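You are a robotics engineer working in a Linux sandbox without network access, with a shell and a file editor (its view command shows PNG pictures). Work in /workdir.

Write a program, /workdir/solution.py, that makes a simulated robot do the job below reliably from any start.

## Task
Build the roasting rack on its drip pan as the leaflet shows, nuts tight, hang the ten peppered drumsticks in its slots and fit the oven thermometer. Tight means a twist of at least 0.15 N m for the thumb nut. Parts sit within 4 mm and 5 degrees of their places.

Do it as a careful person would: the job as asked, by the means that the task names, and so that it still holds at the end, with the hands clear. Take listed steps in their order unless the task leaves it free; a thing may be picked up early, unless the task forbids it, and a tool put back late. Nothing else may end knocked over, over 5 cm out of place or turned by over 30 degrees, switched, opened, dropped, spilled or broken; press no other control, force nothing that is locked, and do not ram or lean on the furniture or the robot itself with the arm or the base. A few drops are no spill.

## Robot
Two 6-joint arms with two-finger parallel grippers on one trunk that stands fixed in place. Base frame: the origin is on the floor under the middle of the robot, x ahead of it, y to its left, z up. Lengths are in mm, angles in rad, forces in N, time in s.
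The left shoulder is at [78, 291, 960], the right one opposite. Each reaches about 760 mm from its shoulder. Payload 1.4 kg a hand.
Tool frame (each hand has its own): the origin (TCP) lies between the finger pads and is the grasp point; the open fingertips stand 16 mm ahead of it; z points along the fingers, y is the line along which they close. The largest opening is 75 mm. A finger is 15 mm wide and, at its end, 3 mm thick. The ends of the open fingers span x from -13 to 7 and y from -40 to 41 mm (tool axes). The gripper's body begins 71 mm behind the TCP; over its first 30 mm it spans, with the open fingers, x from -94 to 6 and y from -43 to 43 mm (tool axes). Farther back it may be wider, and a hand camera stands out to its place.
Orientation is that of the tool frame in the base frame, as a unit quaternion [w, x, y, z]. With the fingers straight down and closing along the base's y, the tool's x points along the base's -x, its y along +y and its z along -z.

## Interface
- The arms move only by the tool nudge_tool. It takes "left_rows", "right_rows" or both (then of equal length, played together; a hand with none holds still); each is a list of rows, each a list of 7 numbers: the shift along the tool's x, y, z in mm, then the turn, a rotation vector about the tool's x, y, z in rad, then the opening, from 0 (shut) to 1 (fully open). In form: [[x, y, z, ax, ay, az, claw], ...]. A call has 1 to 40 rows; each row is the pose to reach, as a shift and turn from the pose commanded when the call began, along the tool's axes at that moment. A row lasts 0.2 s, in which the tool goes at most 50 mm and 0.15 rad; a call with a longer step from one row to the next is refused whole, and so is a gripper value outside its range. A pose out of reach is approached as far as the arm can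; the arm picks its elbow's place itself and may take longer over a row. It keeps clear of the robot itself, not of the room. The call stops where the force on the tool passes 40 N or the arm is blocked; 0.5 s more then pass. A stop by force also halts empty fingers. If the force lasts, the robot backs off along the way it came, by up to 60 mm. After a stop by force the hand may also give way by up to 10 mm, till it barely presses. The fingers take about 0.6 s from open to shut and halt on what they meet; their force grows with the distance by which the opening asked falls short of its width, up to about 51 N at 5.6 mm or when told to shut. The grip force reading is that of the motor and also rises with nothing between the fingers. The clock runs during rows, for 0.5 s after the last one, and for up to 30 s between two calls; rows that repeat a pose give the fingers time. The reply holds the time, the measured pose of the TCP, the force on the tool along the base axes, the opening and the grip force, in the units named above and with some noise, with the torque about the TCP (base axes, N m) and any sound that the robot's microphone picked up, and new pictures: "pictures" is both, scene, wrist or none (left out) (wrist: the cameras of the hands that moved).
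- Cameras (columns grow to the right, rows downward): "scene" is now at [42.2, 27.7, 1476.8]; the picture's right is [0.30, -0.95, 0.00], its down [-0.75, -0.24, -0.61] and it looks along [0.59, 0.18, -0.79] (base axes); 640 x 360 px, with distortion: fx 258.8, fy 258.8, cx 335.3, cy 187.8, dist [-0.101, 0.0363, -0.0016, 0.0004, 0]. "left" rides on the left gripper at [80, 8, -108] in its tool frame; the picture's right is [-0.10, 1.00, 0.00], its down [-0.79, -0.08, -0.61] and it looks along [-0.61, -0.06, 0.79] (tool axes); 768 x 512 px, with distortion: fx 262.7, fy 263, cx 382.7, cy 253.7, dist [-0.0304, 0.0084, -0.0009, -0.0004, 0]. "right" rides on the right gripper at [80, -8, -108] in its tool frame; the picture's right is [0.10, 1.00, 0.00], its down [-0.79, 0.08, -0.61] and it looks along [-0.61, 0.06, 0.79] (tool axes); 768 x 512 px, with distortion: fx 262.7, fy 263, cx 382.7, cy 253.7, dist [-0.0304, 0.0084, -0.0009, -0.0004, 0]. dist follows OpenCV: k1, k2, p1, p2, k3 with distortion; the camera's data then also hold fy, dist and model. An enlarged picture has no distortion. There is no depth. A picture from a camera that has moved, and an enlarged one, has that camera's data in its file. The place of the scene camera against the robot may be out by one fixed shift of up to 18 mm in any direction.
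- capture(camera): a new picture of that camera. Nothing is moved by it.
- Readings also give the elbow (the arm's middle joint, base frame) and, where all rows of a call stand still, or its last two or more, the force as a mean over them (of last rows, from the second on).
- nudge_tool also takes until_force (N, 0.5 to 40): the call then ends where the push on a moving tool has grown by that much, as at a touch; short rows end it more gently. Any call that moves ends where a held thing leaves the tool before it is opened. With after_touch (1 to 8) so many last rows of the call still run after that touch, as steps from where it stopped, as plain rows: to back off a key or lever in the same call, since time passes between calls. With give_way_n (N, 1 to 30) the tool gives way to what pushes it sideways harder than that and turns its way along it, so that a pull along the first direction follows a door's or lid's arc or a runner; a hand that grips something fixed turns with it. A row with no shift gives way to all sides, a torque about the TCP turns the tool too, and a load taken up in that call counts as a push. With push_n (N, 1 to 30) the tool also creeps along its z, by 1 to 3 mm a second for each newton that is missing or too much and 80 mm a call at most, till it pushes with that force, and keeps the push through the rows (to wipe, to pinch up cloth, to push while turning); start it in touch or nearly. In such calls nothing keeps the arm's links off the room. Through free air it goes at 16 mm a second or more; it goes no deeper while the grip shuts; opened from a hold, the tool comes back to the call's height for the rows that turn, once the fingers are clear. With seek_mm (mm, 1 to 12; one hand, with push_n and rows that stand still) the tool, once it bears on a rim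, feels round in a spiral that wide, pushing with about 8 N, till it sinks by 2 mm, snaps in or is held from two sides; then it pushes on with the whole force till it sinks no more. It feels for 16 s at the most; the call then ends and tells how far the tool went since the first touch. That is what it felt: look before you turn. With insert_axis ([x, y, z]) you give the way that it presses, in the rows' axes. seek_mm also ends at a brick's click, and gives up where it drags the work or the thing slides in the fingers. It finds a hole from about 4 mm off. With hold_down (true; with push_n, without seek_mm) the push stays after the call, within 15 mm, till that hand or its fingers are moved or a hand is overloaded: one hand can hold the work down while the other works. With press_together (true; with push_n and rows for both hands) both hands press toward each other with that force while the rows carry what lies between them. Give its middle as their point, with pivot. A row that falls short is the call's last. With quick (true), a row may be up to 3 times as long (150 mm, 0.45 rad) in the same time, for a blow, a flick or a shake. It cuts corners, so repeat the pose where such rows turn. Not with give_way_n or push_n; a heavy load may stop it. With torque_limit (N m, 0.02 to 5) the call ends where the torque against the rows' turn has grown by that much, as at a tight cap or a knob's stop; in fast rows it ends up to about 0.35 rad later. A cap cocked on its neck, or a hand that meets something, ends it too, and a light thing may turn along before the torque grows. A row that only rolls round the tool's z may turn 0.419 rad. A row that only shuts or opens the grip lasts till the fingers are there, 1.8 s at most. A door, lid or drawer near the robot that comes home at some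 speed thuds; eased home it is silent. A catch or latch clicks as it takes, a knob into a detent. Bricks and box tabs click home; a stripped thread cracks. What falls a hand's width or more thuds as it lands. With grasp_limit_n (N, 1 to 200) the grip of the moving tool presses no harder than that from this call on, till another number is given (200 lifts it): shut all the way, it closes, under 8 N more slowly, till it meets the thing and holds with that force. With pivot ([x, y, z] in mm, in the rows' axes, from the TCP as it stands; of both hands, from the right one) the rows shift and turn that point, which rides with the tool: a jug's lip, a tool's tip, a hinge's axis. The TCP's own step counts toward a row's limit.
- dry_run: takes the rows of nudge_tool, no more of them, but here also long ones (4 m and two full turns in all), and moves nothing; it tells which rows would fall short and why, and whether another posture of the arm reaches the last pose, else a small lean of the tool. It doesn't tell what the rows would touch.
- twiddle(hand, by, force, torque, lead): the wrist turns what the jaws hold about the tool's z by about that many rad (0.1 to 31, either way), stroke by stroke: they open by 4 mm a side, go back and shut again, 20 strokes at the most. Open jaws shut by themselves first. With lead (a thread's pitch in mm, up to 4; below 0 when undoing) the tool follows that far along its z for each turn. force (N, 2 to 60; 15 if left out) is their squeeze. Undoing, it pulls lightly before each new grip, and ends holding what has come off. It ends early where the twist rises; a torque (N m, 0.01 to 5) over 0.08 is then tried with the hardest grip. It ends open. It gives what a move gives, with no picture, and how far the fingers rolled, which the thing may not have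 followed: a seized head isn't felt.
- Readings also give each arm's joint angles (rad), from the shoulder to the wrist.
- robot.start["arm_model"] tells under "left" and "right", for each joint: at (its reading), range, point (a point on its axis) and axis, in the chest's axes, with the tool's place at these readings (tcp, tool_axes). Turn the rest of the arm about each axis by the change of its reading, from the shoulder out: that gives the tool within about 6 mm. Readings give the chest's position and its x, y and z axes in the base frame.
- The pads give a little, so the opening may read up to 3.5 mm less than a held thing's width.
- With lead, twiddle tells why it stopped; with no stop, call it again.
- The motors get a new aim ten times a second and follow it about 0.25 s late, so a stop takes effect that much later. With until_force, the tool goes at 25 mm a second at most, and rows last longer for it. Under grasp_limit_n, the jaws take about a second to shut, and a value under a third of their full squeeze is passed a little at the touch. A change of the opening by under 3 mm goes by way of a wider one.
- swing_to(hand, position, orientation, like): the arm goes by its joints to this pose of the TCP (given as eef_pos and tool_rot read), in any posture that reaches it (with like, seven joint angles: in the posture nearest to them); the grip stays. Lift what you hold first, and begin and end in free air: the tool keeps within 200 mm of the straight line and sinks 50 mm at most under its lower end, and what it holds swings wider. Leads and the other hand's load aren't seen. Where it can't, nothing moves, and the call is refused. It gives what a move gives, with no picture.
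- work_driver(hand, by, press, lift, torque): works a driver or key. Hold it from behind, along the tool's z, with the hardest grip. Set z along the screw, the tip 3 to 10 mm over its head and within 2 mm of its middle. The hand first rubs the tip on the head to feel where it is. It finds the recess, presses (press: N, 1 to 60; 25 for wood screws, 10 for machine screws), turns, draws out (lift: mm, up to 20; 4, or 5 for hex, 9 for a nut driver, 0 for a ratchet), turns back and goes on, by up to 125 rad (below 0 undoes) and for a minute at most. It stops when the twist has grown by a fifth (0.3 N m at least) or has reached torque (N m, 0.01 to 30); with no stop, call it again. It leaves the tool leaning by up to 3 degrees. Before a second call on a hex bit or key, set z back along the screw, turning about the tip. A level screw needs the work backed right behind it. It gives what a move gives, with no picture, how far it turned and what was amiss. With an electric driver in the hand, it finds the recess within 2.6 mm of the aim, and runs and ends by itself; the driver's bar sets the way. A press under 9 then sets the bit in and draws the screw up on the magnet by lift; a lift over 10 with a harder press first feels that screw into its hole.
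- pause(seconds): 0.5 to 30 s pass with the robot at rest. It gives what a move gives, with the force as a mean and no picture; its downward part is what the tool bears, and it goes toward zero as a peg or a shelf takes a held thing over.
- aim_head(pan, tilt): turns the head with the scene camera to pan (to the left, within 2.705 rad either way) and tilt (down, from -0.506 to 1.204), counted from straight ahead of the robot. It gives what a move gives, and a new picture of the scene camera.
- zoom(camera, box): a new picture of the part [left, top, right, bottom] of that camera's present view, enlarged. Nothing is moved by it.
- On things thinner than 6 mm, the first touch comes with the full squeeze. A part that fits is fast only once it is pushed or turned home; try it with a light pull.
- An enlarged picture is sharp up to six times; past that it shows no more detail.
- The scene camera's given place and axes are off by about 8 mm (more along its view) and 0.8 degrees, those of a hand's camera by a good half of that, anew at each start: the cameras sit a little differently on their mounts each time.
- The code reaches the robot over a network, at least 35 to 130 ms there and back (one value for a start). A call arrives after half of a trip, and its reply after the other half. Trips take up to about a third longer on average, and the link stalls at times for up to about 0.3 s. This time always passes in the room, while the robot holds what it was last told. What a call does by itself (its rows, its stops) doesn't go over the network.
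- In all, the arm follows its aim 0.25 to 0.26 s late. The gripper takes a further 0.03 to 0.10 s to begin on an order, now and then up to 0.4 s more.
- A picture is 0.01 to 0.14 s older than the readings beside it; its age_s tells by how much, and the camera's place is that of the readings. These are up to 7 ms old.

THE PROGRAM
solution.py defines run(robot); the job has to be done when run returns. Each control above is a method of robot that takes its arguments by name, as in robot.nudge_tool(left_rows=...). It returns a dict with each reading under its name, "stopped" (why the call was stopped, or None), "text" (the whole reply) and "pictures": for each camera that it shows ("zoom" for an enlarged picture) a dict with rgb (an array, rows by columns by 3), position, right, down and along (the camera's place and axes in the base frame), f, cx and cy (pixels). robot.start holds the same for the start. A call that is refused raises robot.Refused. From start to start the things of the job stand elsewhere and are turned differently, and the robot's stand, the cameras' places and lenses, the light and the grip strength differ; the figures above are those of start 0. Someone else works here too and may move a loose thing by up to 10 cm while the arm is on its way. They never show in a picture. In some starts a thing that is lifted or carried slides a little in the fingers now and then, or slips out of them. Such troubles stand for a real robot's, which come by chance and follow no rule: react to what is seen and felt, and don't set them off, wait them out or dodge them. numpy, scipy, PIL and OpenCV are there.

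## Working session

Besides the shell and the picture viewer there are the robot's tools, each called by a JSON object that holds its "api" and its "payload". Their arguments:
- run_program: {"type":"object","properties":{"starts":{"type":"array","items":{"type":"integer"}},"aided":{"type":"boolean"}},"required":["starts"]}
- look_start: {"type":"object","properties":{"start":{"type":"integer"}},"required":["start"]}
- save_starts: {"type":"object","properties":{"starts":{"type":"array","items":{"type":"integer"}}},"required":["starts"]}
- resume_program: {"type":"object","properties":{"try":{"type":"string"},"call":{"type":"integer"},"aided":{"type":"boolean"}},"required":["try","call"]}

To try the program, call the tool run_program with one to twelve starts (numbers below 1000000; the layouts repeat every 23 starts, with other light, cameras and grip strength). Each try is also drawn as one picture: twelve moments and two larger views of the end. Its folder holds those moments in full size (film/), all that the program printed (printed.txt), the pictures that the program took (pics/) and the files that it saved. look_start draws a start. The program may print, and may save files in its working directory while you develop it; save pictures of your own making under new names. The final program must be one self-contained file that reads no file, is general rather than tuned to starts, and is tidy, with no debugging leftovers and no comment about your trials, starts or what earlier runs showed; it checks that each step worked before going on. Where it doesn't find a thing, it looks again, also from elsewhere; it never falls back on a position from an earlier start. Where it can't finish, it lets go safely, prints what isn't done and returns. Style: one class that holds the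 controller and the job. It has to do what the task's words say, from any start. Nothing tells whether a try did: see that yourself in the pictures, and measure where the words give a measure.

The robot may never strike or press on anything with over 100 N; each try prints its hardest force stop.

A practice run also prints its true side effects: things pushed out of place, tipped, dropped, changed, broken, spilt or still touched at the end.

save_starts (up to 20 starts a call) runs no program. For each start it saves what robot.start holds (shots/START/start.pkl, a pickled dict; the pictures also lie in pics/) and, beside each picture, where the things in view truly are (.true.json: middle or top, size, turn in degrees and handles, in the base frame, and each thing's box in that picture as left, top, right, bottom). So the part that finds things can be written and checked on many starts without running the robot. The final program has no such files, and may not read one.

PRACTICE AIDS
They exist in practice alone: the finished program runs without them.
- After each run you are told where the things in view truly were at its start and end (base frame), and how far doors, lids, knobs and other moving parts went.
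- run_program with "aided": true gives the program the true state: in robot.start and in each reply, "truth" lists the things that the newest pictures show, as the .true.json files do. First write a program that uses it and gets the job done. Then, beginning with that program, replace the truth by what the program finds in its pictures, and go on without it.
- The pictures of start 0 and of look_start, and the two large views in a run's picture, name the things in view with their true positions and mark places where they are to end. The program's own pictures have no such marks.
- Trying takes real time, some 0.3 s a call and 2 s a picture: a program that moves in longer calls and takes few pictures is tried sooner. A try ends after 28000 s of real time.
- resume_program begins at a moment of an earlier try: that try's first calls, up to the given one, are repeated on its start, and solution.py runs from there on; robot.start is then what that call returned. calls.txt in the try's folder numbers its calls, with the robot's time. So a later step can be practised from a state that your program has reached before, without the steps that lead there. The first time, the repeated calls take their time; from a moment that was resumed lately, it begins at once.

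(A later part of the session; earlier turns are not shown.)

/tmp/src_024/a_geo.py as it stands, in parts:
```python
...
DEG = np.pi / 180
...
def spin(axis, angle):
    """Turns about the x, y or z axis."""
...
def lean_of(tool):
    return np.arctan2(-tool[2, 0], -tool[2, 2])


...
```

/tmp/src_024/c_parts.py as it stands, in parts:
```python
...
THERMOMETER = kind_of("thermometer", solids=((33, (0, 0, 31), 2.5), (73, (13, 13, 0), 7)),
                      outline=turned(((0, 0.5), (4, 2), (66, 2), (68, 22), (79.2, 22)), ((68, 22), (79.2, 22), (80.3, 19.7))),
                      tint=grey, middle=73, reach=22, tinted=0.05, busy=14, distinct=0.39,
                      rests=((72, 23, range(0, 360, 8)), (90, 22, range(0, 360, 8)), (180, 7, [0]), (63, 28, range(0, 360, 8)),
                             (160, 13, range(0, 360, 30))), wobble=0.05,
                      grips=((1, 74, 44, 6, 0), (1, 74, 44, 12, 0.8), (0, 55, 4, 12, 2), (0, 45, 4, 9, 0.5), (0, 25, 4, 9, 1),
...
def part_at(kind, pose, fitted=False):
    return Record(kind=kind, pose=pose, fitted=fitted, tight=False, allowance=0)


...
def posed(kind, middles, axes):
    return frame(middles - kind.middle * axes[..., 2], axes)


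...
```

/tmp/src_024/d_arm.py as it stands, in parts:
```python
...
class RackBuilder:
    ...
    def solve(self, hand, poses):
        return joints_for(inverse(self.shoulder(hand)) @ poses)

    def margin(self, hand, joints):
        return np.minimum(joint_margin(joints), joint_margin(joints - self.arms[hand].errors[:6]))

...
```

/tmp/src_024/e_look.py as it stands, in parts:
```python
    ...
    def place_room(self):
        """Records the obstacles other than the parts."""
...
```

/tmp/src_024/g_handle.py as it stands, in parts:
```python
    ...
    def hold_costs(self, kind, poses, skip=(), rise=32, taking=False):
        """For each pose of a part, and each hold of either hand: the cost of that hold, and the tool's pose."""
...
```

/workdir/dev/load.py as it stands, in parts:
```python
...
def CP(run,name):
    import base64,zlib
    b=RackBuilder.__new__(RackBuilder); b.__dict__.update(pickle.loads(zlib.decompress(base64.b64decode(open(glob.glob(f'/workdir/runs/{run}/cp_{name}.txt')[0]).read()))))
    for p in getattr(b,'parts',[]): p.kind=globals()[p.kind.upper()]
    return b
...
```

View /tmp/a.png

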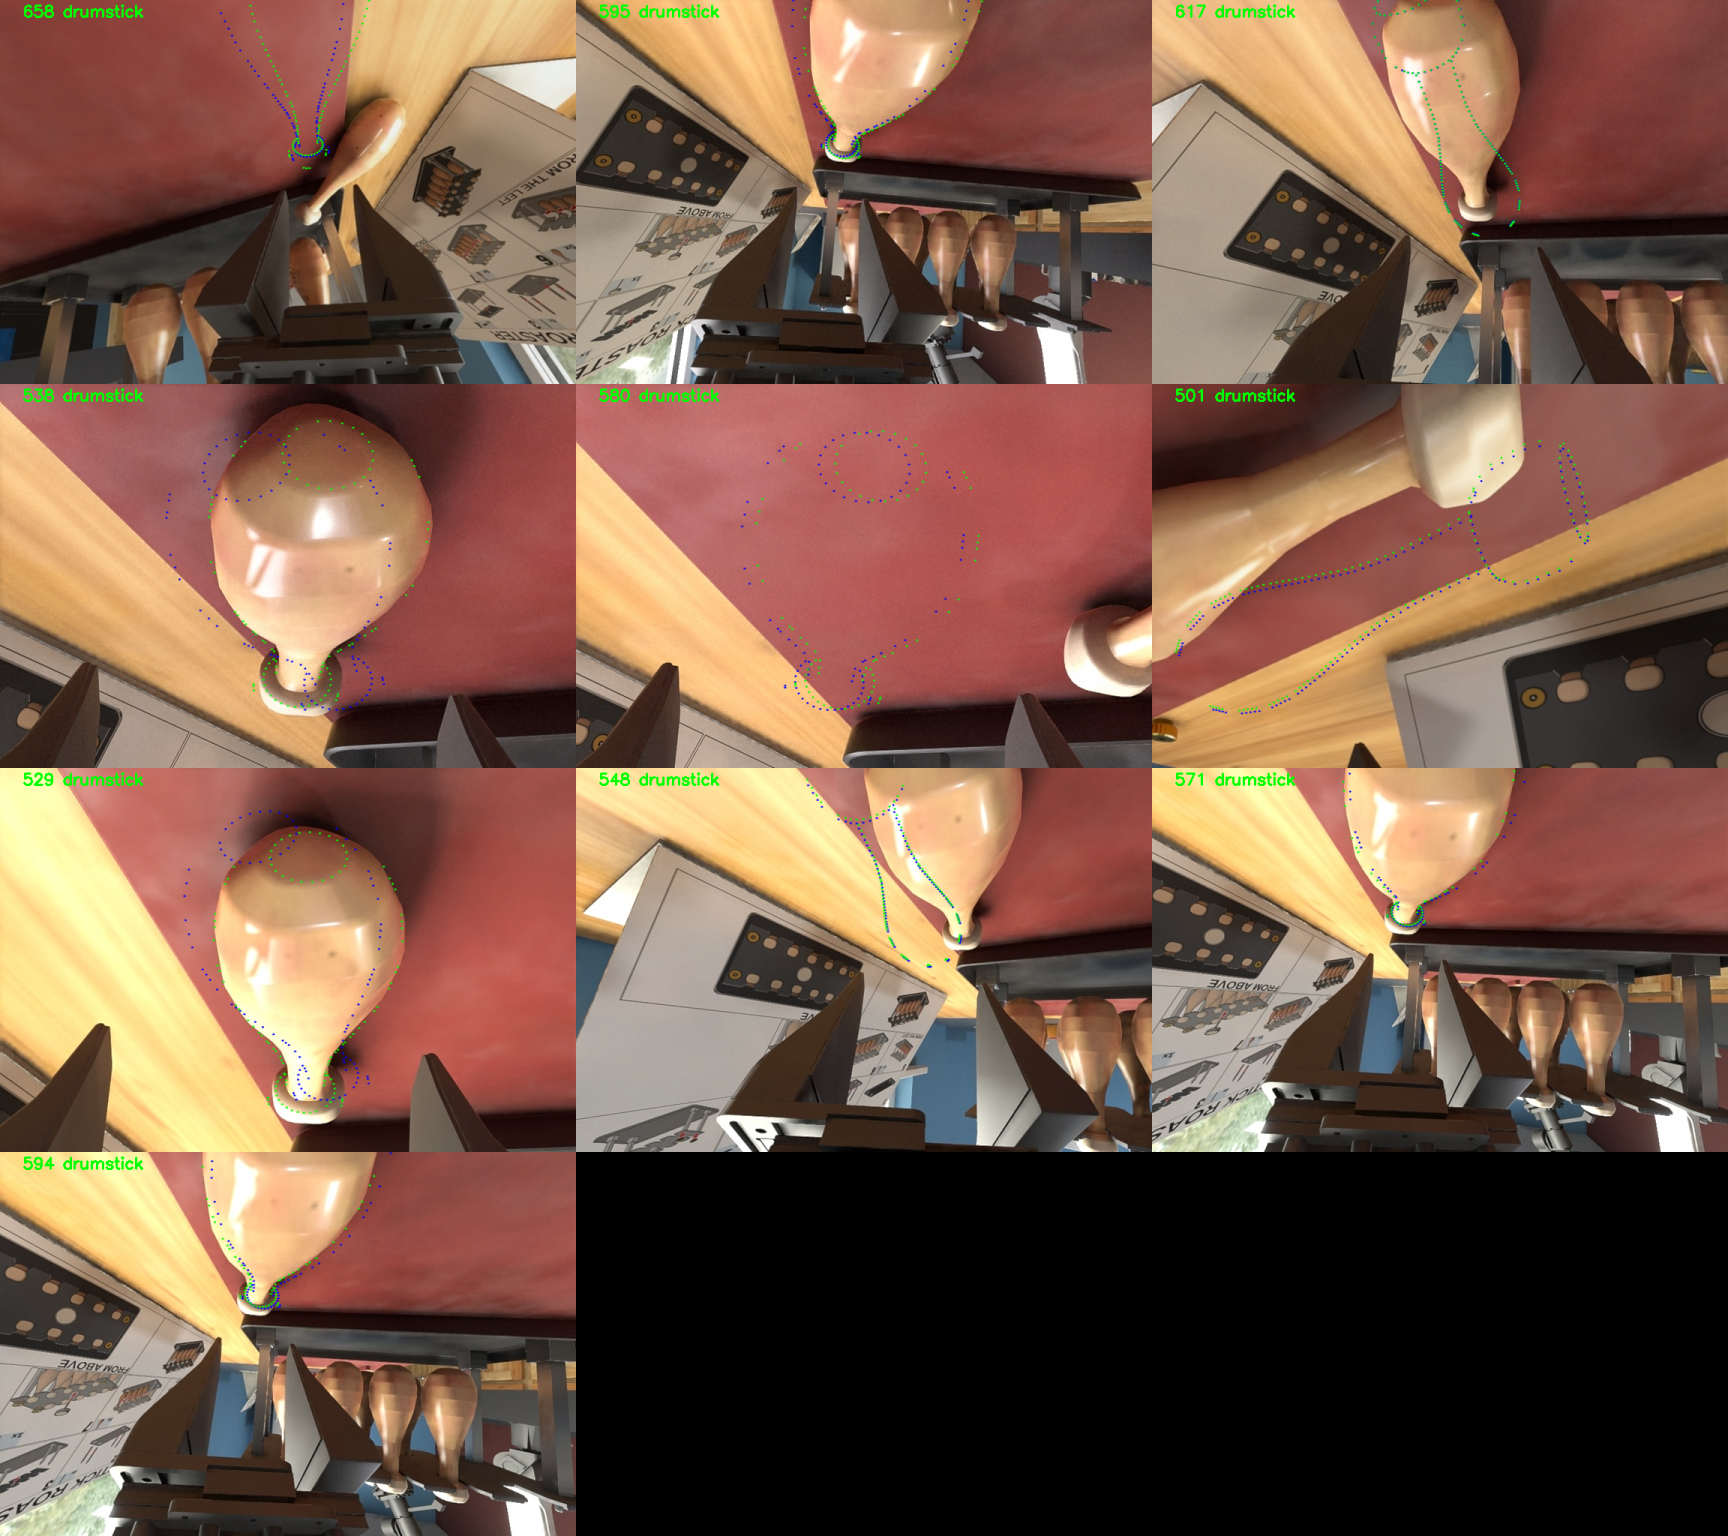

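```bash
cd /workdir/dev; ls ../runs/024_start217/ ../runs/02[0-3]*/cp_* | head -40; grep -n "def joint_margin" -B2 -A8 ../src/a_geo.py; grep -n "def joints_for" -A32 ../src/a_geo.py; grep -n "JOINT\|LIMIT\|RANGE" ../src/a_geo.py | head; sed -n 1,60p ../src/a_geo.py
```

```text
../runs/020_start46/cp_hung.txt
../runs/020_start46/cp_nuts.txt
../runs/020_start46/cp_plate.txt
../runs/020_start50/cp_plate.txt
../runs/020_start51/cp_plate.txt
../runs/020_start53/cp_nuts.txt
../runs/020_start53/cp_plate.txt
../runs/020_start55/cp_hung.txt
../runs/020_start55/cp_nuts.txt
../runs/020_start55/cp_plate.txt
../runs/020_start62/cp_hung.txt
../runs/020_start62/cp_nuts.txt
../runs/020_start62/cp_plate.txt
../runs/020_start63/cp_hung.txt
../runs/020_start63/cp_nuts.txt
../runs/020_start63/cp_plate.txt
../runs/020_start64/cp_hung.txt
../runs/020_start64/cp_nuts.txt
../runs/020_start64/cp_plate.txt
../runs/020_start77/cp_nuts.txt
../runs/020_start77/cp_plate.txt
../runs/020_start88/cp_hung.txt
../runs/020_start88/cp_nuts.txt
../runs/020_start88/cp_plate.txt
../runs/023_start110/cp_hung.txt
../runs/023_start110/cp_nuts.txt
../runs/023_start110/cp_plate.txt
../runs/023_start112/cp_hung.txt
../runs/023_start112/cp_nuts.txt
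../runs/023_start112/cp_plate.txt
../runs/023_start113/cp_nuts.txt
../runs/023_start113/cp_plate.txt
../runs/023_start114/cp_hung.txt
../runs/023_start114/cp_nuts.txt
../runs/023_start114/cp_plate.txt
../runs/023_start121/cp_hung.txt
../runs/023_start121/cp_nuts.txt
../runs/023_start121/cp_plate.txt
../runs/023_start128/cp_nuts.txt
../runs/023_start128/cp_plate.txt
183-
184-
185:def joint_margin(joints):
186-    """How far the joints are from their ends; near full stretch, 100 mm of reach to spare count as 1 rad."""
187-    spare = 0.645 * ((joints[..., 2] - FOREARM_BEND) ** 2 - 0.04)
188-    return np.nan_to_num(np.minimum(np.minimum(joints - JOINT_LOW, JOINT_HIGH - joints).min(-1), spare), nan=-1)
189-
190-
191-def gravity_torques(joints, load):
192-    frames = link_frames(joints)
193-    torques = np.zeros(joints.shape)
169:def joints_for(tool):
170-    """The joint angles for tool poses given from the shoulder; NaN where out of reach."""
171-    wrist = tool[..., :3, 3] - tool[..., :3, :3] @ TOOL_OFFSET
172-    swing = np.arctan2(wrist[..., 1], wrist[..., 0])
173-    axes = spin(2, -swing) @ tool[..., :3, :3]
174-    pitch = (np.arctan2(axes[..., 0, 2], axes[..., 2, 2]) + np.pi / 4) % (2 * np.pi) - np.pi / 4
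175-    out = np.hypot(wrist[..., 0], wrist[..., 1]) - 20 - 74 * np.sin(pitch)
176-    height = wrist[..., 2] - 74 * np.cos(pitch)
177-    cosine = (out ** 2 + height ** 2 - 264 ** 2 - FOREARM ** 2) / (2 * 264 * FOREARM)
178-    bend = np.arccos(np.where(np.abs(cosine) <= 1, cosine, np.nan))
179-    upper = np.arctan2(out, height) - np.arctan2(FOREARM * np.sin(bend), 264 + FOREARM * cosine)
180-    elbow = bend + FOREARM_BEND
181-    return np.stack([swing, upper, elbow, pitch - upper - elbow, -np.arcsin(np.clip(axes[..., 1, 2], -1, 1)),
182-                     np.arctan2(axes[..., 1, 0], axes[..., 1, 1])], -1)
183-
184-
185-def joint_margin(joints):
186-    """How far the joints are from their ends; near full stretch, 100 mm of reach to spare count as 1 rad."""
187-    spare = 0.645 * ((joints[..., 2] - FOREARM_BEND) ** 2 - 0.04)
188-    return np.nan_to_num(np.minimum(np.minimum(joints - JOINT_LOW, JOINT_HIGH - joints).min(-1), spare), nan=-1)
189-
190-
191-def gravity_torques(joints, load):
192-    frames = link_frames(joints)
193-    torques = np.zeros(joints.shape)
194-    for link, mass, centre in LINK_MASSES + ((6, load, (0, 0, 0)),):
195-        centre = placed(frames[link], [centre])[..., 0, :]
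196-        for k in range(min(link, 5) + 1):
197-            moment = np.cross(centre - frames[k][..., :3, 3], -9.81e-3 * mass * UP)
198-            torques[..., k] += (moment * frames[k][..., :3, JOINT_AXES[k]]).sum(-1)
199-    return torques
200-
201-
24:JOINT_AXES = (2, 1, 1, 1, 0, 2)
25:JOINT_OFFSETS = np.array([[0, 0, 0], [20, 0, 0], [0, 0, 264], [-60, 0, 245], [0, 0, 74], [0, 0, 0.]])
28:JOINT_LOW = np.array([-2.583, -1.535, FOREARM_BEND + 0.2, -1.535, -1.535, -2.059])
29:JOINT_HIGH = np.array([2.583, 2.059, 3.054, 1.535, 1.535, 2.059])
164:        pose = pose @ frame(JOINT_OFFSETS[k], spin(JOINT_AXES[k], joints[..., k]))
188:    return np.nan_to_num(np.minimum(np.minimum(joints - JOINT_LOW, JOINT_HIGH - joints).min(-1), spare), nan=-1)
198:            torques[..., k] += (moment * frames[k][..., :3, JOINT_AXES[k]]).sum(-1)
"""Builds the drumstick roaster: legs, plate, thumb nuts, drumsticks and thermometer.

All places are kept in the site frame, which goes with the drip pan: its origin lies on the floor
under the pan's middle, x runs along the pan away from the robot and z points up.
Lengths are in mm, angles in rad.
Every hand picture is matched to the edges of the kit, which keeps a model of each arm's errors
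up to date; moves are planned through that model against boxes that stand for the things around.
"""
from contextlib import suppress
from types import SimpleNamespace as Record

import cv2
import numpy as np
from scipy.sparse.csgraph import dijkstra
from scipy.spatial.transform import Rotation

DEG = np.pi / 180
UP = np.array([0., 0., 1.])
HANDS = ("left", "right")

# The arm: six joints, mirrored so that both arms share one set of equations.
MIRROR = {"left": -1, "right": 1}
SHOULDER = {"left": np.array([60., 300., 960.]), "right": np.array([60., -300., 960.])}
JOINT_AXES = (2, 1, 1, 1, 0, 2)
JOINT_OFFSETS = np.array([[0, 0, 0], [20, 0, 0], [0, 0, 264], [-60, 0, 245], [0, 0, 74], [0, 0, 0.]])
TOOL_OFFSET = np.array([44, 0, 166.3])
FOREARM, FOREARM_BEND = np.hypot(60, 245), np.arctan2(60, 245)
JOINT_LOW = np.array([-2.583, -1.535, FOREARM_BEND + 0.2, -1.535, -1.535, -2.059])
JOINT_HIGH = np.array([2.583, 2.059, 3.054, 1.535, 1.535, 2.059])
LINK_MASSES = ((1, 1.47, (0, 0, 132)), (2, 0.98, (-30, 0, 122)), (3, 0.47, (0, 0, 37)),
               (4, 0.4, (0, 0, 20)), (5, 0.5, (5, 0, 85)))
FULL_OPENING, JAW_ROOM, REGRASP_COST = 75.0, 16.0, 1.5
CAMERA_PLACE, CAMERA_AXIS = np.array([80., 0, -108]), np.array([-0.61, 0, 0.79])

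# The arm's errors, as (usual value, spread). Per joint, in degrees: offset, sag per N m, slack
# that gravity takes up, slack behind the motor, and a part that changes from pose to pose.
# Then the shift of the shoulder, and the shift and turn of the camera on its mount.
ERROR_PRIOR = np.hstack([
    np.array([[0, -0.7, 0.7, 0.7, 0, 0], [1.0, 0.8, 0.8, 2.5, 1.5, 2.5]]) * DEG,
    np.array([[0, 0.07, -0.05, 0.5, 1, 0], [0, 0.02, 0.15, 0.3, 1.5, 0]]) * DEG,
    np.array([[0, 0, 0, 0.12, 0.15, 0.6], [0, 0, 0, 0.1, 0.25, 0.5]]) * DEG,
    np.array([[-0.14, -0.07, -0.03, -0.03, -0.1, -0.07], [0.04, 0.04, 0.03, 0.03, 0.04, 0.04]]) * DEG,
    np.array([[0, 0, 0, 0, 0, 0], [0.07, 0.06, 0.08, 0.12, 0.15, 0.2]]) * DEG,
    [[0, 0, 0], [14, 12, 7]],
    [[0, 0, 0], [4, 4, 4]],
    np.array([[0, 0, 0], [0.5, 0.5, 0.5]]) * DEG])
PASSING, SHOULDER_SHIFT, MOUNT = slice(24, 30), slice(30, 33), slice(33, 39)

# Postures for measuring them: degrees aside from the pan, reach, height, and the lean, roll and tilt of the hand.
VIEWPOINTS = np.array([[0, 330, 1010, 5, 0, 0], [25, 380, 990, 12, 55, 0], [-5, 330, 990, 5, -50, 0],
                       [15, 470, 985, 40, 10, 0], [30, 330, 980, 0, 20, 25], [0, 400, 985, 20, -10, -20]])
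HEAD = np.array([20., 0, 1480])

# The kit.
TABLE_TOP, MAT_TOP, PAN_FLOOR, PAN_RIM, SOCKET_TOP = 740.0, 749.8, 754.0, 768.8, 779.1
MAT_HALF, PAN_HALF, PLATE_HALF = (170, 440), (166.5, 92.5), (158, 70)
CORNERS = np.array([[143., 45], [143, -45], [-143, 45], [-143, -45]])
HOLES = np.c_[CORNERS, np.zeros(4)]
LEG_HALF, LEG_LENGTH, STUD_LENGTH = 6.0, 150.0, 16.0
PLATE_THICKNESS, BOSS_RADIUS, BOSS_HEIGHT = 3.0, 12.0, 27.0
```

```bash
cd /workdir/runs; for r in $(grep -l -E "layout (10|16)$" 02*/log.txt 01[5-9]*/log.txt); do echo "== $r $(head -1 $r)"; grep -v "stops so far" $r | grep -E "PICK.*therm|close.*t(17|18|7|9)|RECOVER.*therm|picked|fitted therm" | awk '/PICK.*therm/{f=1} f' | cut -c1-190 | head -12; done
```

```text
== 020_start56/log.txt [0 0s] layout 10
== 020_start62/log.txt [0 0s] layout 16
[1194 2492s] PICK right thermometer [ 306.3 -423.6  762.9] t71 y-13 at 30.8 d12 h20 l47 r-34 -> [-156.  207.  772.] t90 h59 l50 r0
[1199 2524s]   close True [ 306.3 -425.2  760.9] t73 y-13
[1204 2537s] RECOVER <run_path>.Trouble: the fingers shut to 0.0 mm on a thermometer ['insist', 'fit_with_checkpoints', 'fit', 'fit', 'push_in', 'bring', 'pick_up', 'pick_up']
[1212 2547s]   fitted thermometer scene 0.08 [  2.9   4.3 873.1] off [2.9 4.3 7.1] [-0.2 -0.3  0. ] TRUE [([324.0, -389.0, 780.0], 48.0, 180)]
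[1220 2549s] RECOVER <run_path>.Trouble: no thermometer is within reach ['insist', 'fit_with_checkpoints', 'fit', 'fit', 'push_in', 'bring', 'next_move', 'clearing_move']
[1225 2561s]   fitted thermometer scene 0.07 [  2.8   3.  874.1] off [2.8 3.  8.1] [-0.1 -0.1  0. ] TRUE [([324.0, -389.0, 780.0], 48.0, 180)]
[1233 2563s] RECOVER <run_path>.Trouble: no thermometer is within reach ['insist', 'fit_with_checkpoints', 'fit', 'fit', 'push_in', 'bring', 'next_move', 'clearing_move']
[1238 2576s]   fitted thermometer scene 0.08 [  3.6   4.7 872.8] off [3.6 4.7 6.8] [-0.2 -0.1 -0. ] TRUE [([324.0, -389.0, 780.0], 48.0, 180)]
[1246 2578s] PICK left thermometer [ 49.5  60.7 929. ] t91 y-81 at 45.0 d9 h-81 l8 r29 -> [-155.  210.  750.] t72 h59 l28 r0
[1251 2616s] RECOVER <run_path>.Trouble: a thermometer is no longer where it was ['insist', 'fit_with_checkpoints', 'fit', 'fit', 'push_in', 'bring', 'pick_up', 'pick_up', 'close_look', 'clo
[1257 2628s]   fitted thermometer scene 0.08 [  2.8   5.1 872.9] off [2.8 5.1 6.9] [-0.2 -0.1 -0. ] TRUE [([324.0, -389.0, 780.0], 48.0, 180)]
[1265 2630s] PICK left thermometer [203.   92.1 762. ] t90 y-79 at 8.0 d11 h100 l-19 r-29 -> [-120.  343.  772.] t90 h89 l-19 r0
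== 021_start108/log.txt [0 0s] layout 16
[61 83s] PICK right thermometer [ 259.3 -400.4  763.2] t72 y-106 at 30.8 d12 h37 l33 r-45 -> [  0.   0. 866.] t0 h150 l-69 r0
[66 104s]   close False [ 302.6 -420.5  760.5] t72 y-13
[66 104s]   picked False right [ 236.9 -355.2  802.9] F [-8.1  0.3  1.1] w 20.0
[66 104s] RECOVER <run_path>.Trouble: no thermometer is within reach ['insist', 'grab', 'next_move', 'clearing_move']
[83 116s] RECOVER <run_path>.Trouble: no thermometer is within reach ['insist', 'grab', 'next_move', 'clearing_move']
[99 127s] PICK right thermometer [ 288.9 -418.5  762.3] t92 y-19 at 30.8 d12 h102 l-1 r-41 -> [-156. -453.  772.] t90 h-120 l-40 r0
[104 154s]   close True [ 297.8 -425.2  762.3] t74 y-12
[104 154s]   picked False right [ 223.9 -411.   820.8] F [-8.2  0.4  1. ] w 20.0
[104 154s] PICK right thermometer [ 297.8 -425.2  762.3] t74 y-12 at 30.8 d12 h23 l44 r-33 -> [-156. -453.  772.] t90 h59 l40 r0
[109 169s]   close True [ 303.7 -422.6  760.1] t73 y-13
[116 185s] RECOVER <run_path>.Trouble: the fingers shut to 0.0 mm on a thermometer ['insist', 'grab', 'pick_up', 'pick_up']
[135 196s] RECOVER <run_path>.Trouble: no thermometer is within reach ['insist', 'grab', 'next_move', 'clearing_move']
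== 021_start131/log.txt [0 0s] layout 16
[41 86s] PICK right thermometer [ 303.4 -421.7  762. ] t88 y-17 at 30.8 d12 h106 l-4 r-44 -> [-156. -453.  772.] t90 h-120 l-40 r0
[46 101s]   close True [ 308.3 -421.9  759.7] t75 y-12
[46 101s]   picked False right [ 235.7 -414.8  816.1] F [-7.5  1.2  1.3] w 20.5
[46 101s] RECOVER <run_path>.Trouble: no thermometer is within reach ['insist', 'grab', 'next_move', 'clearing_move']
[57 111s] PICK right thermometer [ 287.5 -418.3  762.1] t92 y-19 at 30.8 d12 h102 l-1 r-41 -> [-156. -453.  772.] t90 h-120 l-40 r0
[62 136s]   picked False right [ 224.5 -409.3  823.1] F [-5.7  0.7  1.3] w 20.5
[62 136s] PICK right thermometer [ 299.6 -424.1  764.1] t85 y-6 at 30.8 d12 h43 l34 r-42 -> [ -30. -520.  820.] t180 h-135 l-20 r0
[67 153s]   close True [ 306.9 -422.8  760.2] t73 y-13
[67 153s]   picked False right [ 227.4 -420.6  814.8] F [ 4.8 -0.9 -1.9] w 20.5
[67 153s] RECOVER <run_path>.Trouble: no thermometer is within reach ['insist', 'grab', 'next_move', 'clearing_move']
[78 162s] RECOVER <run_path>.Trouble: no thermometer is within reach ['insist', 'grab', 'next_move', 'clearing_move']
[88 173s] PICK right thermometer [ 287.6 -417.9  762. ] t92 y-20 at 30.8 d12 h101 l-1 r-41 -> [-156. -453.  772.] t90 h-120 l-40 r0
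== 021_start154/log.txt [0 0s] layout 16
[42 82s] PICK right thermometer [ 304.8 -421.9  763. ] t71 y-13 at 26.0 d12 h12 l49 r-21 -> [-156. -453.  772.] t90 h59 l40 r0
[47 96s]   close True [ 307.  -422.9  759.9] t73 y-13
[55 114s]   picked True right [ 254.3 -411.7  830.1] F [13.  -2.3 -4.1] w 3.2
== 021_start85/log.txt [0 0s] layout 16
[57 88s] PICK right thermometer [ 286.8 -417.3  762.1] t92 y-19 at 30.8 d12 h102 l-1 r-41 -> [-156. -453.  772.] t90 h-120 l-40 r0
[62 110s]   picked False right [ 220.4 -408.6  819.7] F [-8.4  0.9  1.3] w 19.9
[62 110s] RECOVER <run_path>.Trouble: no thermometer is within reach ['insist', 'grab', 'next_move', 'clearing_move']
[76 120s] RECOVER <run_path>.Trouble: no thermometer is within reach ['insist', 'grab', 'next_move', 'clearing_move']
[89 131s] PICK right thermometer [ 286.6 -416.8  762.2] t91 y-18 at 8.0 d11 h-17 l48 r-30 -> [-156. -453.  772.] t90 h59 l40 r0
[94 160s]   close True [ 286.4 -416.4  762. ] t91 y-18
[101 174s] RECOVER <run_path>.Trouble: the fingers shut to 0.0 mm on a thermometer ['insist', 'grab', 'pick_up', 'pick_up']
[117 186s] RECOVER <run_path>.Trouble: no thermometer is within reach ['insist', 'grab', 'next_move', 'clearing_move']
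[130 199s] PICK right thermometer [ 285.3 -416.3  762.1] t91 y-18 at 30.8 d12 h30 l37 r-33 -> [ -30. -520.  820.] t180 h-135 l-20 r0
[135 225s]   close True [ 304.  -424.   759.8] t72 y-13
[135 225s]   picked False right [ 214.7 -399.3  815.1] F [-5.9  1.1  1.8] w 19.9
[135 225s] RECOVER <run_path>.Trouble: no thermometer is within reach ['insist', 'grab', 'next_move', 'clearing_move']
== 023_start177/log.txt [0 0s] layout 16
== 024_start217/log.txt [0 0s] layout 10
[465 834s] PICK right thermometer [ 290.5 -450.7  747. ] t180 y72 at 18.0 d13 h6 l60 r-20 -> [-120. -313.  772.] t90 h-90 l-30 r0
[470 870s]   close True [ 291.6 -451.   745.5] t179 y-71
[475 884s] RECOVER <run_path>.Trouble: the fingers shut to 0.0 mm on a thermometer ['insist', 'fit', 'fit', 'push_in', 'bring', 'pick_up', 'pick_up']
[483 894s]   fitted thermometer scene 0.05 [  0.8  -2.6 868. ] off [ 0.8 -2.6  2. ] [ 0.1 -0.1  0. ] TRUE [([307.0, -456.0, 780.0], 155.0, 180)]
[494 896s] PICK right thermometer [ 307.3 -457.6  747. ] t179 y88 at 18.0 d13 h-33 l69 r21 -> [ -84. -303.  772.] t90 h-60 l-19 r0
[499 933s]   close True [ 305.2 -458.6  745.5] t179 y-92
[502 941s] RECOVER <run_path>.Trouble: the fingers shut to 0.0 mm on a thermometer ['insist', 'fit', 'fit', 'push_in', 'bring', 'pick_up', 'pick_up']
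[510 952s]   fitted thermometer scene 0.05 [  0.4  -0.6 868.1] off [ 0.4 -0.6  2.1] [0.1 0.  0. ] TRUE [([331.0, -454.0, 780.0], 106.0, 180)]
[521 954s] RECOVER <run_path>.Trouble: no thermometer is within reach ['insist', 'fit', 'fit', 'push_in', 'bring', 'next_move', 'clearing_move']
[526 966s]   fitted thermometer scene 0.05 [  0.4  -2.  867.7] off [ 0.4 -2.   1.7] [ 0. -0. -0.] TRUE [([331.0, -454.0, 780.0], 106.0, 180)]
[537 968s] PICK left thermometer [279.9 200.7 761.9] t92 y-78 at 8.0 d11 h100 l-7 r-44 -> [-85. 330. 750.] t72 h59 l-27 r0
[542 1006s] RECOVER <run_path>.Trouble: a thermometer is no longer where it was ['insist', 'fit', 'fit', 'push_in', 'bring', 'reach_for', 'reach_for', 'close_look', 'close_look']
== 024_start223/log.txt [0 0s] layout 16
== 017_start33/log.txt [0 0s] layout 10
[773 1424s] PICK right thermometer [ 288.9 -450.3  747. ] t180 y144 at 8.0 d11 h-5 l69 r0 -> [ -84. -303.  772.] t90 h-60 l-19 r0
[777 1446s]   close True [ 290.4 -452.1  745.5] t179 y-41
[783 1464s]   picked True right [ 277.4 -448.9  890.6] F [-11.9   3.8  -2.3] w 3.1
[789 1476s] PICK right thermometer [-120.  -240.   771.8] t90 y120 at 74.0 d12 h-60 l40 r0 -> [  0.   0. 866.] t0 h-90 l-50 r0
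[792 1494s]   close True [-127.4 -240.9  771.6] t90 y120
[797 1507s]   picked True right [-134.2 -235.6  857.6] F [ 0.2 -1.  -4. ] w 42.0
[813 1530s]   fitted thermometer right 51 0.59 [-13.6  10.  848.8] off [-11.1  11.9 -17.2] [1.9 9.9 1.6] TRUE [([-1.0, 1.0, 908.0], -79.0, 0)]
[817 1536s]   fitted thermometer scene 83 0.86 [ -6.6   5.5 868.6] off [-4.2  7.3  2.6] [3.9 3.5 1.6] TRUE [([-1.0, 1.0, 908.0], -79.0, 0)]
[817 1536s] RECOVER <run_path>.Trouble: a thermometer sits 8.8 mm off its place ['insist', 'fit', 'fit', 'push_in', 'confirm']
[817 1536s] PICK right thermometer [ -2.1   0.5 941.3] t5 y-48 at 74.0 d6 h31 l29 r5 -> [  0.   0. 866.] t0 h29 l29 r0
[824 1553s]   picked True right [  -2.9   -2.5 1026.3] F [-9.1 -5.  -7. ] w 43.2
[842 1578s]   fitted thermometer right 70 0.74 [ -0.6  -1.4 867.6] off [ 0.1 -1.4  1.6] [-1.1  1.1 -0. ] TRUE [([1.0, 0.0, 908.0], -81.0, 0)]
== 017_start39/log.txt [0 0s] layout 16
[741 1385s] PICK right thermometer [ 300.7 -423.   762.1] t88 y-18 at 8.0 d11 h-37 l46 r14 -> [-153. -216.  772.] t90 h2 l31 r41
[745 1404s]   close True [ 303.8 -429.2  760.1] t74 y-13
[745 1404s]   picked False right [ 215.7 -387.9  815.2] F [-6.3  0.5  0.2] w 20.2
[745 1404s] RECOVER <run_path>.Trouble: no thermometer is within reach ['insist', 'fit', 'fit', 'push_in', 'bring', 'next_move', 'clearing_move']
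[746 1412s] RECOVER <run_path>.Trouble: no thermometer is within reach ['insist', 'fit', 'fit', 'push_in', 'bring', 'next_move', 'clearing_move']
[746 1412s] RECOVER <run_path>.Trouble: no thermometer is within reach ['insist', 'fit', 'fit', 'push_in', 'bring', 'next_move', 'clearing_move']
[746 1412s] RECOVER <run_path>.Trouble: no thermometer is within reach ['insist', 'fit', 'fit', 'push_in', 'bring', 'next_move', 'clearing_move']
[746 1412s] RECOVER <run_path>.Trouble: no thermometer is within reach ['insist', 'fit', 'fit', 'push_in', 'bring', 'next_move', 'clearing_move']
[746 1412s] RECOVER <run_path>.Trouble: no thermometer is within reach ['insist', 'fit', 'fit', 'push_in', 'bring', 'next_move', 'clearing_move']
[746 1412s] RECOVER <run_path>.Trouble: no thermometer is within reach ['insist', 'fit', 'fit', 'push_in', 'bring', 'next_move', 'clearing_move']
[746 1412s] RECOVER <run_path>.Trouble: no thermometer is within reach ['insist', 'fit', 'fit', 'push_in', 'bring', 'next_move', 'clearing_move']
```

```bash
cd /workdir/dev; cat > t118.py <<'E'
from load import *
b=CP('020_start62','hung')
print(b.site[:3,3],b.arms['right'].errors[30:33],[ (p.kind.name,p.pose[:3,3]) for p in b.parts if p.kind.name in('post','thermometer')])
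b.parts=[p for p in b.parts if p.kind is not THERMOMETER]
for a in b.arms.values(): a.spurned=[]
b.place_room()
K=THERMOMETER; n=len(K.holds.costs); e0=b.arms['right'].errors.copy()
for name,pose in (('10',posed(K,np.array([290.5,-450.7,747]),spin(1,np.pi))),('16',posed(K,np.array([306.5,-423,760.5]),spin(2,-13*DEG)@spin(1,72*DEG)))):
  for dx in (10,0,-10,-20):
    b.arms['right'].errors=e0.copy(); b.arms['right'].errors[30]+=dx
    part=part_at(K,pose); b.parts.append(part)
    (c,),(T,)=b.hold_costs(K,pose[None],(part,),taking=True)
    b.parts.pop()
    c,T=c[n:].reshape(-1,36),T[n:].reshape(-1,36,4,4); out=[]
    for g in range(len(c)):
        k=c[g].argmin()
        if c[g,k]<np.inf: out.append('g%d c%.0f m%.3f l%d'%(g,c[g,k],b.margin('right',b.solve('right',T[g,k])),lean_of(T[g,k])/DEG))
    print(name,dx,' | '.join(out))
E
python t118.py; grep -n "def gripper_balls" -B8 -A22 ../src/a_geo.py; grep -n "def place_room" -A22 ../src/e_look.py
```

```text
[490.  -20.6   0. ] [-7.3   5.39  3.5 ] [('post', array([ 115.9 , -365.91,  749.86])), ('thermometer', array([ 238.88, -408.09,  739.76]))]
10 10 g5 c18 m0.136 l70 | g6 c16 m0.086 l59 | g7 c21 m0.143 l70 | g8 c20 m0.249 l70 | g9 c15 m0.098 l59
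10 0 g5 c19 m0.094 l70 | g6 c22 m0.105 l70 | g7 c47 m0.043 l70 | g8 c20 m0.151 l70 | g9 c21 m0.167 l70
10 -10 g8 c46 m0.053 l70 | g9 c21 m0.070 l70
10 -20 
16 10 
16 0 
16 -10 
16 -20 
208-    """How far a load pulls each joint from its command."""
209-    return (gravity_torques(joints, 0) - gravity_torques(joints, load)) / np.array([150, 150, 130, 80, 40, 40])
210-
211-
212-def balls_along(start, end, radius, count):
213-    return np.c_[np.linspace(start, end, count), np.full(count, radius)]
214-
215-
216:def gripper_balls(hand, opening):
217-    """Balls (x, y, z, radius) that fill the hand, in the tool frame."""
218-    balls = []
219-    for z, thickness, back, count in ((14, 3.4, -5, 3), (8, 4, -10, 3), (2, 5, -16, 4), (-5, 7, -22, 4),
220-                                      (-13, 9, -29, 4), (-22, 13, -37, 4), (-33, 18, -50, 4), (-52, 32, -92, 4)):
221-        radius = thickness / 2
222-        for y in (-opening / 2 - radius, opening / 2 + radius):
223-            balls.append(balls_along((6 - radius, y, z), (back + radius, y, z), radius, count))
224-    balls += [balls_along((-80, y, -84), (-8, y, -84), 17, 4) for y in (-30, 0, 30)]
225-    balls += [balls_along((-44, 0, -112), (-44, 0, -166), 32, 3), balls_along((-4, 0, -120), (64, 0, -120), 9, 6),
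226-              [[85, -8 * MIRROR[hand], -116, 17]]]
227-    return np.vstack(balls)
228-
229-
230-ARM_BALLS = ((2, balls_along((-55, 0, 30), (-60, 0, 245), 42, 5)),
231-             (3, np.array([[0, 0, 37, 38], [-58, 0, 74, 40], [-20, 0, 74, 36]])))
232-
233-
234-def box(pose, half, radius=0.0):
235-    """An obstacle: a box of these half sizes, swollen by a radius."""
236-    extent = np.abs(pose[:3, :3]) @ half + radius
237-    return Record(into=inverse(pose), half=np.array(half, float), radius=radius, low=pose[:3, 3] - extent, high=pose[:3, 3] + extent)
238-
154:    def place_room(self):
155-        """Records the obstacles other than the parts."""
156-        chest = frame(np.mean([self.shoulder(hand)[:3, 3] for hand in HANDS], 0), self.site[:3, :3].T)
157-        self.obstacles.update(robot=robot_boxes(chest), pan=pan_boxes(),
158-                              sockets=[block((*corner - 10.5, TABLE_TOP), (*corner + 10.5, SOCKET_TOP)) for corner in CORNERS],
159-                              holders=[block((-12, -12, 0), (12, 12, 18), self.mat @ holder) for holder in HOLDERS],
160-                              leaflet=[block((-8, -216, -160), (305, 216, 8), self.mat @ self.leaflet)],
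161-                              ground=[block((-240, -620, 600), (600, 620, TABLE_TOP - BRUSH), self.mat),
162-                                      block((*np.negative(MAT_HALF), 700), (*MAT_HALF, MAT_TOP - BRUSH), self.mat)])
163-
164-    def face(self, points):
165-        """Turns the head to some points, and gives its view."""
166-        way = placed(self.site, [np.mean(points, 0)])[0] - HEAD
167-        picture = self.call("aim_head", pan=float(np.arctan2(way[1], way[0])),
168-                            tilt=float(min(1.2, np.arctan2(-way[2], np.hypot(*way[:2])))))["pictures"]["scene"]
169-        return self.covered("scene", make_view(picture, self.head_error @ inverse(self.site) @ camera_pose(picture), self.gains["scene"]))
170-
171-    def survey(self, points):
172-        """The head's view of some points, matched to the kit; the match also tells whether the pan has been pushed."""
173-        view = self.face(points)
174-        pose, views = view.pose, [view, self.enlarged("scene", view, points)]
175-        landmarks = self.landmarks(pose[:3, 3])
176-        shown = {id(each): thinned(each, landmarks) for each in views}
```

```bash
cd /workdir/dev; sed -i 's/-423,760.5/-423,763.5/' t118.py; python t118.py; grep -n "BRUSH" ../src/*.py | head -3; sed -n 60,75p ../src/a_geo.py
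```

```text
[490.  -20.6   0. ] [-7.3   5.39  3.5 ] [('post', array([ 115.9 , -365.91,  749.86])), ('thermometer', array([ 238.88, -408.09,  739.76]))]
10 10 g5 c18 m0.136 l70 | g6 c16 m0.086 l59 | g7 c21 m0.143 l70 | g8 c20 m0.249 l70 | g9 c15 m0.098 l59
10 0 g5 c19 m0.094 l70 | g6 c22 m0.105 l70 | g7 c47 m0.043 l70 | g8 c20 m0.151 l70 | g9 c21 m0.167 l70
10 -10 g8 c46 m0.053 l70 | g9 c21 m0.070 l70
10 -20 
16 10 g6 c13 m0.133 l49
16 0 g6 c38 m0.034 l49
16 -10 
16 -20 
../src/a_geo.py:74:BRUSH, ATTEMPTS = 3.5, 8
../src/e_look.py:161:                              ground=[block((-240, -620, 600), (600, 620, TABLE_TOP - BRUSH), self.mat),
../src/e_look.py:162:                                      block((*np.negative(MAT_HALF), 700), (*MAT_HALF, MAT_TOP - BRUSH), self.mat)])
PLATE_THICKNESS, BOSS_RADIUS, BOSS_HEIGHT = 3.0, 12.0, 27.0
PLATE_TOP = PAN_FLOOR + LEG_LENGTH + PLATE_THICKNESS
SLOTS, SLOT_SEAT = np.array([108., 54, 0, -54, -108]), 44.5
KNUCKLE, STEM_LENGTH = 8.0, 68.0
THREAD_LENGTH, THREAD_PITCH, NUT_OPENING = 6.3, 1.0, 42.0
TABLE = (-210, -590), (350, 520)
MAT_COLOUR = np.array([1.61, 1, 0.96])

# Turning a nut: the squeeze that runs it down to the last bit of the thread, the squeeze that turns it on,
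# and the twist, in N m over the arm's own friction, that it must resist then.
RUNNING_SQUEEZE, LAST_THREAD, TESTING_SQUEEZE, TIGHT_TWIST = 18, 0.62, 36, 0.22
# The squeeze under which a drumstick swings straight.
LOOSE_SQUEEZE = 1.5
# The ground is taken to lie a little lower than it does, so that fingertips may brush it.
BRUSH, ATTEMPTS = 3.5, 8
```

```bash
cd /workdir/runs; grep -v "stops so far" 024_start212/log.txt | awk '/STEP plate/{f=1} /STEP drum/{f=0} f' | grep -A1 -E "plumb|RECOVER" | grep -v "^--" | cut -c1-170 | sed -n '1,24p;70,84p' ; echo; for r in 024_*; do echo $r $(grep -v "stops so far" $r/log.txt | awk '/STEP plate/{f=1} /STEP drum/{f=0} f' | grep -A1 "plumb 5" | grep -o "top.*" | cut -c5- | tr '\n' ' '); done
```

```text
[320 592s]   plumb 5>-10 aim [ 0.4 -0.1] from [-0.2 -0.   4.2] to [ 0.1  0.  -5.4] F [ 2. -1.  2.]
[321 592s]   plate 84 0.91 [  0.   -0.2 916.7] [-0.1  0.9  0.1] moved [-0.5 -0.1 -0.7] [-0.   1.   0.1] top -3.9
[331 607s]   plumb 5>-10 aim [-0.4  0.1] from [0.6 1.5 7. ] to [ 1.4 -2.2 -2.7] F [ 2. -0.  2.]
[332 607s]   plate 83 0.89 [  0.8  -2.1 919.9] [-0.2 -0.3  0.1] moved [-0.1  0.1 -0.6] [0.1 0.4 0.1] top -2.1
[340 619s]   plumb 5>-10 aim [-0.4  0.1] from [0.3 0.1 5.6] to [ 4.  -3.  -2.2] F [ 5. -2.  4.]
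[341 619s]   plate 86 0.95 [  3.4  -2.8 919.8] [-0.6 -0.3  0.2] moved [-0.2  0.1 -1. ] [ 0.   1.2 -0. ] top -1.9
[351 634s]   plumb 5>-10 aim [-1.  -0.2] from [-0.1 -0.4  5.7] to [ 0.7 -1.7 -2.6] F [2. 1. 2.]
[352 634s]   plate 90 0.97 [ -0.5  -1.7 920.4] [-0.1 -0.4 -0. ] moved [-0.2  0.2 -0.2] [ 0.1 -0.   0.1] top -1.7
[362 649s]   plumb 5>-10 aim [1.  0.4] from [ 0.5 -1.6  6.4] to [ 0.6 -1.8 -6.4] F [ 4. -2.  2.]
[363 649s]   plate 89 0.94 [  1.2  -1.1 916.1] [-0.1  1.   0.3] moved [-0.4  0.3 -0.9] [0.1 1.2 0. ] top -4.3
[371 661s]   plumb 5>-10 aim [1.4 0.6] from [ 0.1 -0.1  3.4] to [ 0.1 -1.  -5.3] F [ 2. -0.  2.]
[372 661s]   plate 90 0.96 [  1.3  -0.3 917.5] [-0.2  0.5  0. ] moved [-0.2  0.1 -0.7] [0.  0.8 0. ] top -4.2
[378 670s]   plumb 5>-10 aim [-0.7 -0.1] from [-0.4  0.3  3.5] to [ 1.7 -1.7 -2.5] F [ 2. -0.  2.]
[379 670s]   plate 88 0.95 [  0.8  -1.9 919.7] [-0.5 -0.3  0.2] moved [-0.3 -0.1 -1.1] [ 0.1  0.6 -0. ] top -2.1
[389 685s]   plumb 5>-10 aim [ 0.2 -0.4] from [0.4 1.1 4.9] to [ 2.7 -2.  -2.7] F [ 2. -1.  2.]
[390 685s]   plate 85 0.91 [  2.7  -2.7 919.5] [-0.5 -0.4  0.1] moved [-0.2 -0.3 -0.6] [0.  0.5 0. ] top -2.1
[400 700s]   plumb 5>-10 aim [ 0.1 -0.5] from [ 1.  -0.4  5.7] to [ 6.8 -2.5 -3.2] F [ 6. -3.  4.]
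[401 700s]   plate 83 0.93 [  6.8  -4.6 919.2] [-0.6 -0.4  0.1] moved [-0.1 -1.7 -0.8] [-0.1  1.1 -0.2] top -2.3
[411 714s]   plumb 5>-10 aim [ 0.2 -0.2] from [-2.5 -1.   1.5] to [ 2.9 -0.6 -2.5] F [ 2. -2.  4.]
[412 714s]   plate 83 0.93 [  2.   -3.1 919.4] [-0.4 -0.3 -0.1] moved [-1.2 -2.3 -1.2] [ 0.1  0.2 -0.2] top -2.4
[418 724s]   plumb 5>-10 aim [ 0.2 -0.1] from [-0.3 -0.4  3.9] to [ 2.3 -1.4 -1.9] F [ 1. -1.  1.]
[419 724s]   plate 79 0.91 [  2.3  -2.  920.1] [-0.4 -0.3 -0.2] moved [-0.1 -0.5 -1. ] [-0.   0.7 -0.1] top -1.9
[425 733s]   plumb 5>-10 aim [-0.3 -0.5] from [-0.1 -0.2  4.1] to [ 1.6 -0.9 -2.8] F [ 3. -1.  2.]
[426 733s]   plate 78 0.91 [  0.9  -1.8 919.6] [-0.2 -0.2  0.3] moved [-0.4 -0.4 -0.9] [0.  0.6 0. ] top -2.7
[659 1055s]   plate 74 0.87 [  2.4  -1.3 918.9] [-0.2 -0.2  0.1] moved [-0.2 -0.   0.1] [-0.1 -0.  -0.1] top -3.4
[663 1062s]   plumb 5>-10 aim [ 0.  -1.2] from [-0.2  0.5  3.2] to [ 1.8 -2.4 -4. ] F [1. 1. 2.]
[664 1062s]   plate 74 0.86 [  1.7  -2.9 919. ] [-0.3 -0.2  0.4] moved [-0.1  0.7 -0.4] [ 0.  0. -0.] top -3.2
[674 1077s]   plumb 5>-10 aim [0.  0.4] from [-0.1 -0.7  4.7] to [ 0.2 -1.3 -5.2] F [ 2. -0.  2.]
[675 1077s]   plate 68 0.83 [  0.1   0.1 917.6] [ 0.2 -0.  -0.1] moved [-0.1  1.   0. ] [-0.3  0.1 -0.2] top -5.3
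[676 1079s]   plumb -10>-22 aim [-0.1  1.4] from [ 0.2 -1.3 -5.2] to [  2.6  -0.9 -10.6] F [ 4. -1.  4.]
[683 1088s]   fitted plate scene 0.55 [  2.3   0.8 910.3] off [2.3 0.8 3.3] [-0.3  2.3  0.1] TRUE [([0.0, -1.0, 927.0], -89.0, 3)]
[688 1095s] RECOVER <run_path>.Trouble: a plate sits 4.1 mm off its place ['insist', 'fit', 'fit', 'fit_plate', 'confirm']
[691 1102s] STEP plate [  0.   0. 907.]
[709 1129s]   plumb 5>-10 aim [ 0.1 -0.4] from [0.1 0.5 5.9] to [ -0.8  -0.1 -11.3] F [ 5. -2.  0.]
[710 1129s]   plate 80 0.90 [ -0.4  -0.2 911.3] [ 0.1  0.2 -0.1] moved [ 0.3  0.2 -0.1] [-0.1 -0.1 -0. ] top -11.2
[711 1130s]   plumb -10>-22 aim [ 0.4 -0.1] from [ -0.8  -0.1 -11.3] to [  1.3  -1.1 -18.1] F [ 4. -1.  3.]
[718 1140s]   fitted plate scene 0.49 [ -0.3  -0.2 907.2] off [-0.3 -0.2  0.2] [-0.3 -0.2  0.1] TRUE [([1.0, -1.0, 919.0], -90.0, 0)]

024_start207 -3.5 -2.6 -2.9 -5.6 -8.8
024_start212 -3.9 -2.1 -1.9 -1.7 -4.3 -4.2 -2.1 -2.1 -2.3 -2.4 -1.9 -2.7 -1.9 -2.1 -2.0 -2.4 -2.9 -0.1 -1.9 -1.7 -1.3 -1.7 -1.9 -2.1 -1.8 -2.3 -2.5 -2.9 -3.3 -2.6 -3.0 -2.9 -2.5 -3.4 -3.2 -5.3 -11.2
024_start214 -9.1
024_start215 -8.1
024_start217 -8.0
024_start218 -3.0 -12.1
024_start219 -4.9 -1.4 -9.2
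024_start221 -10.7
024_start222 -10.0
024_start223
024_start224 0.8 -6.4
024_start226 -8.3
```

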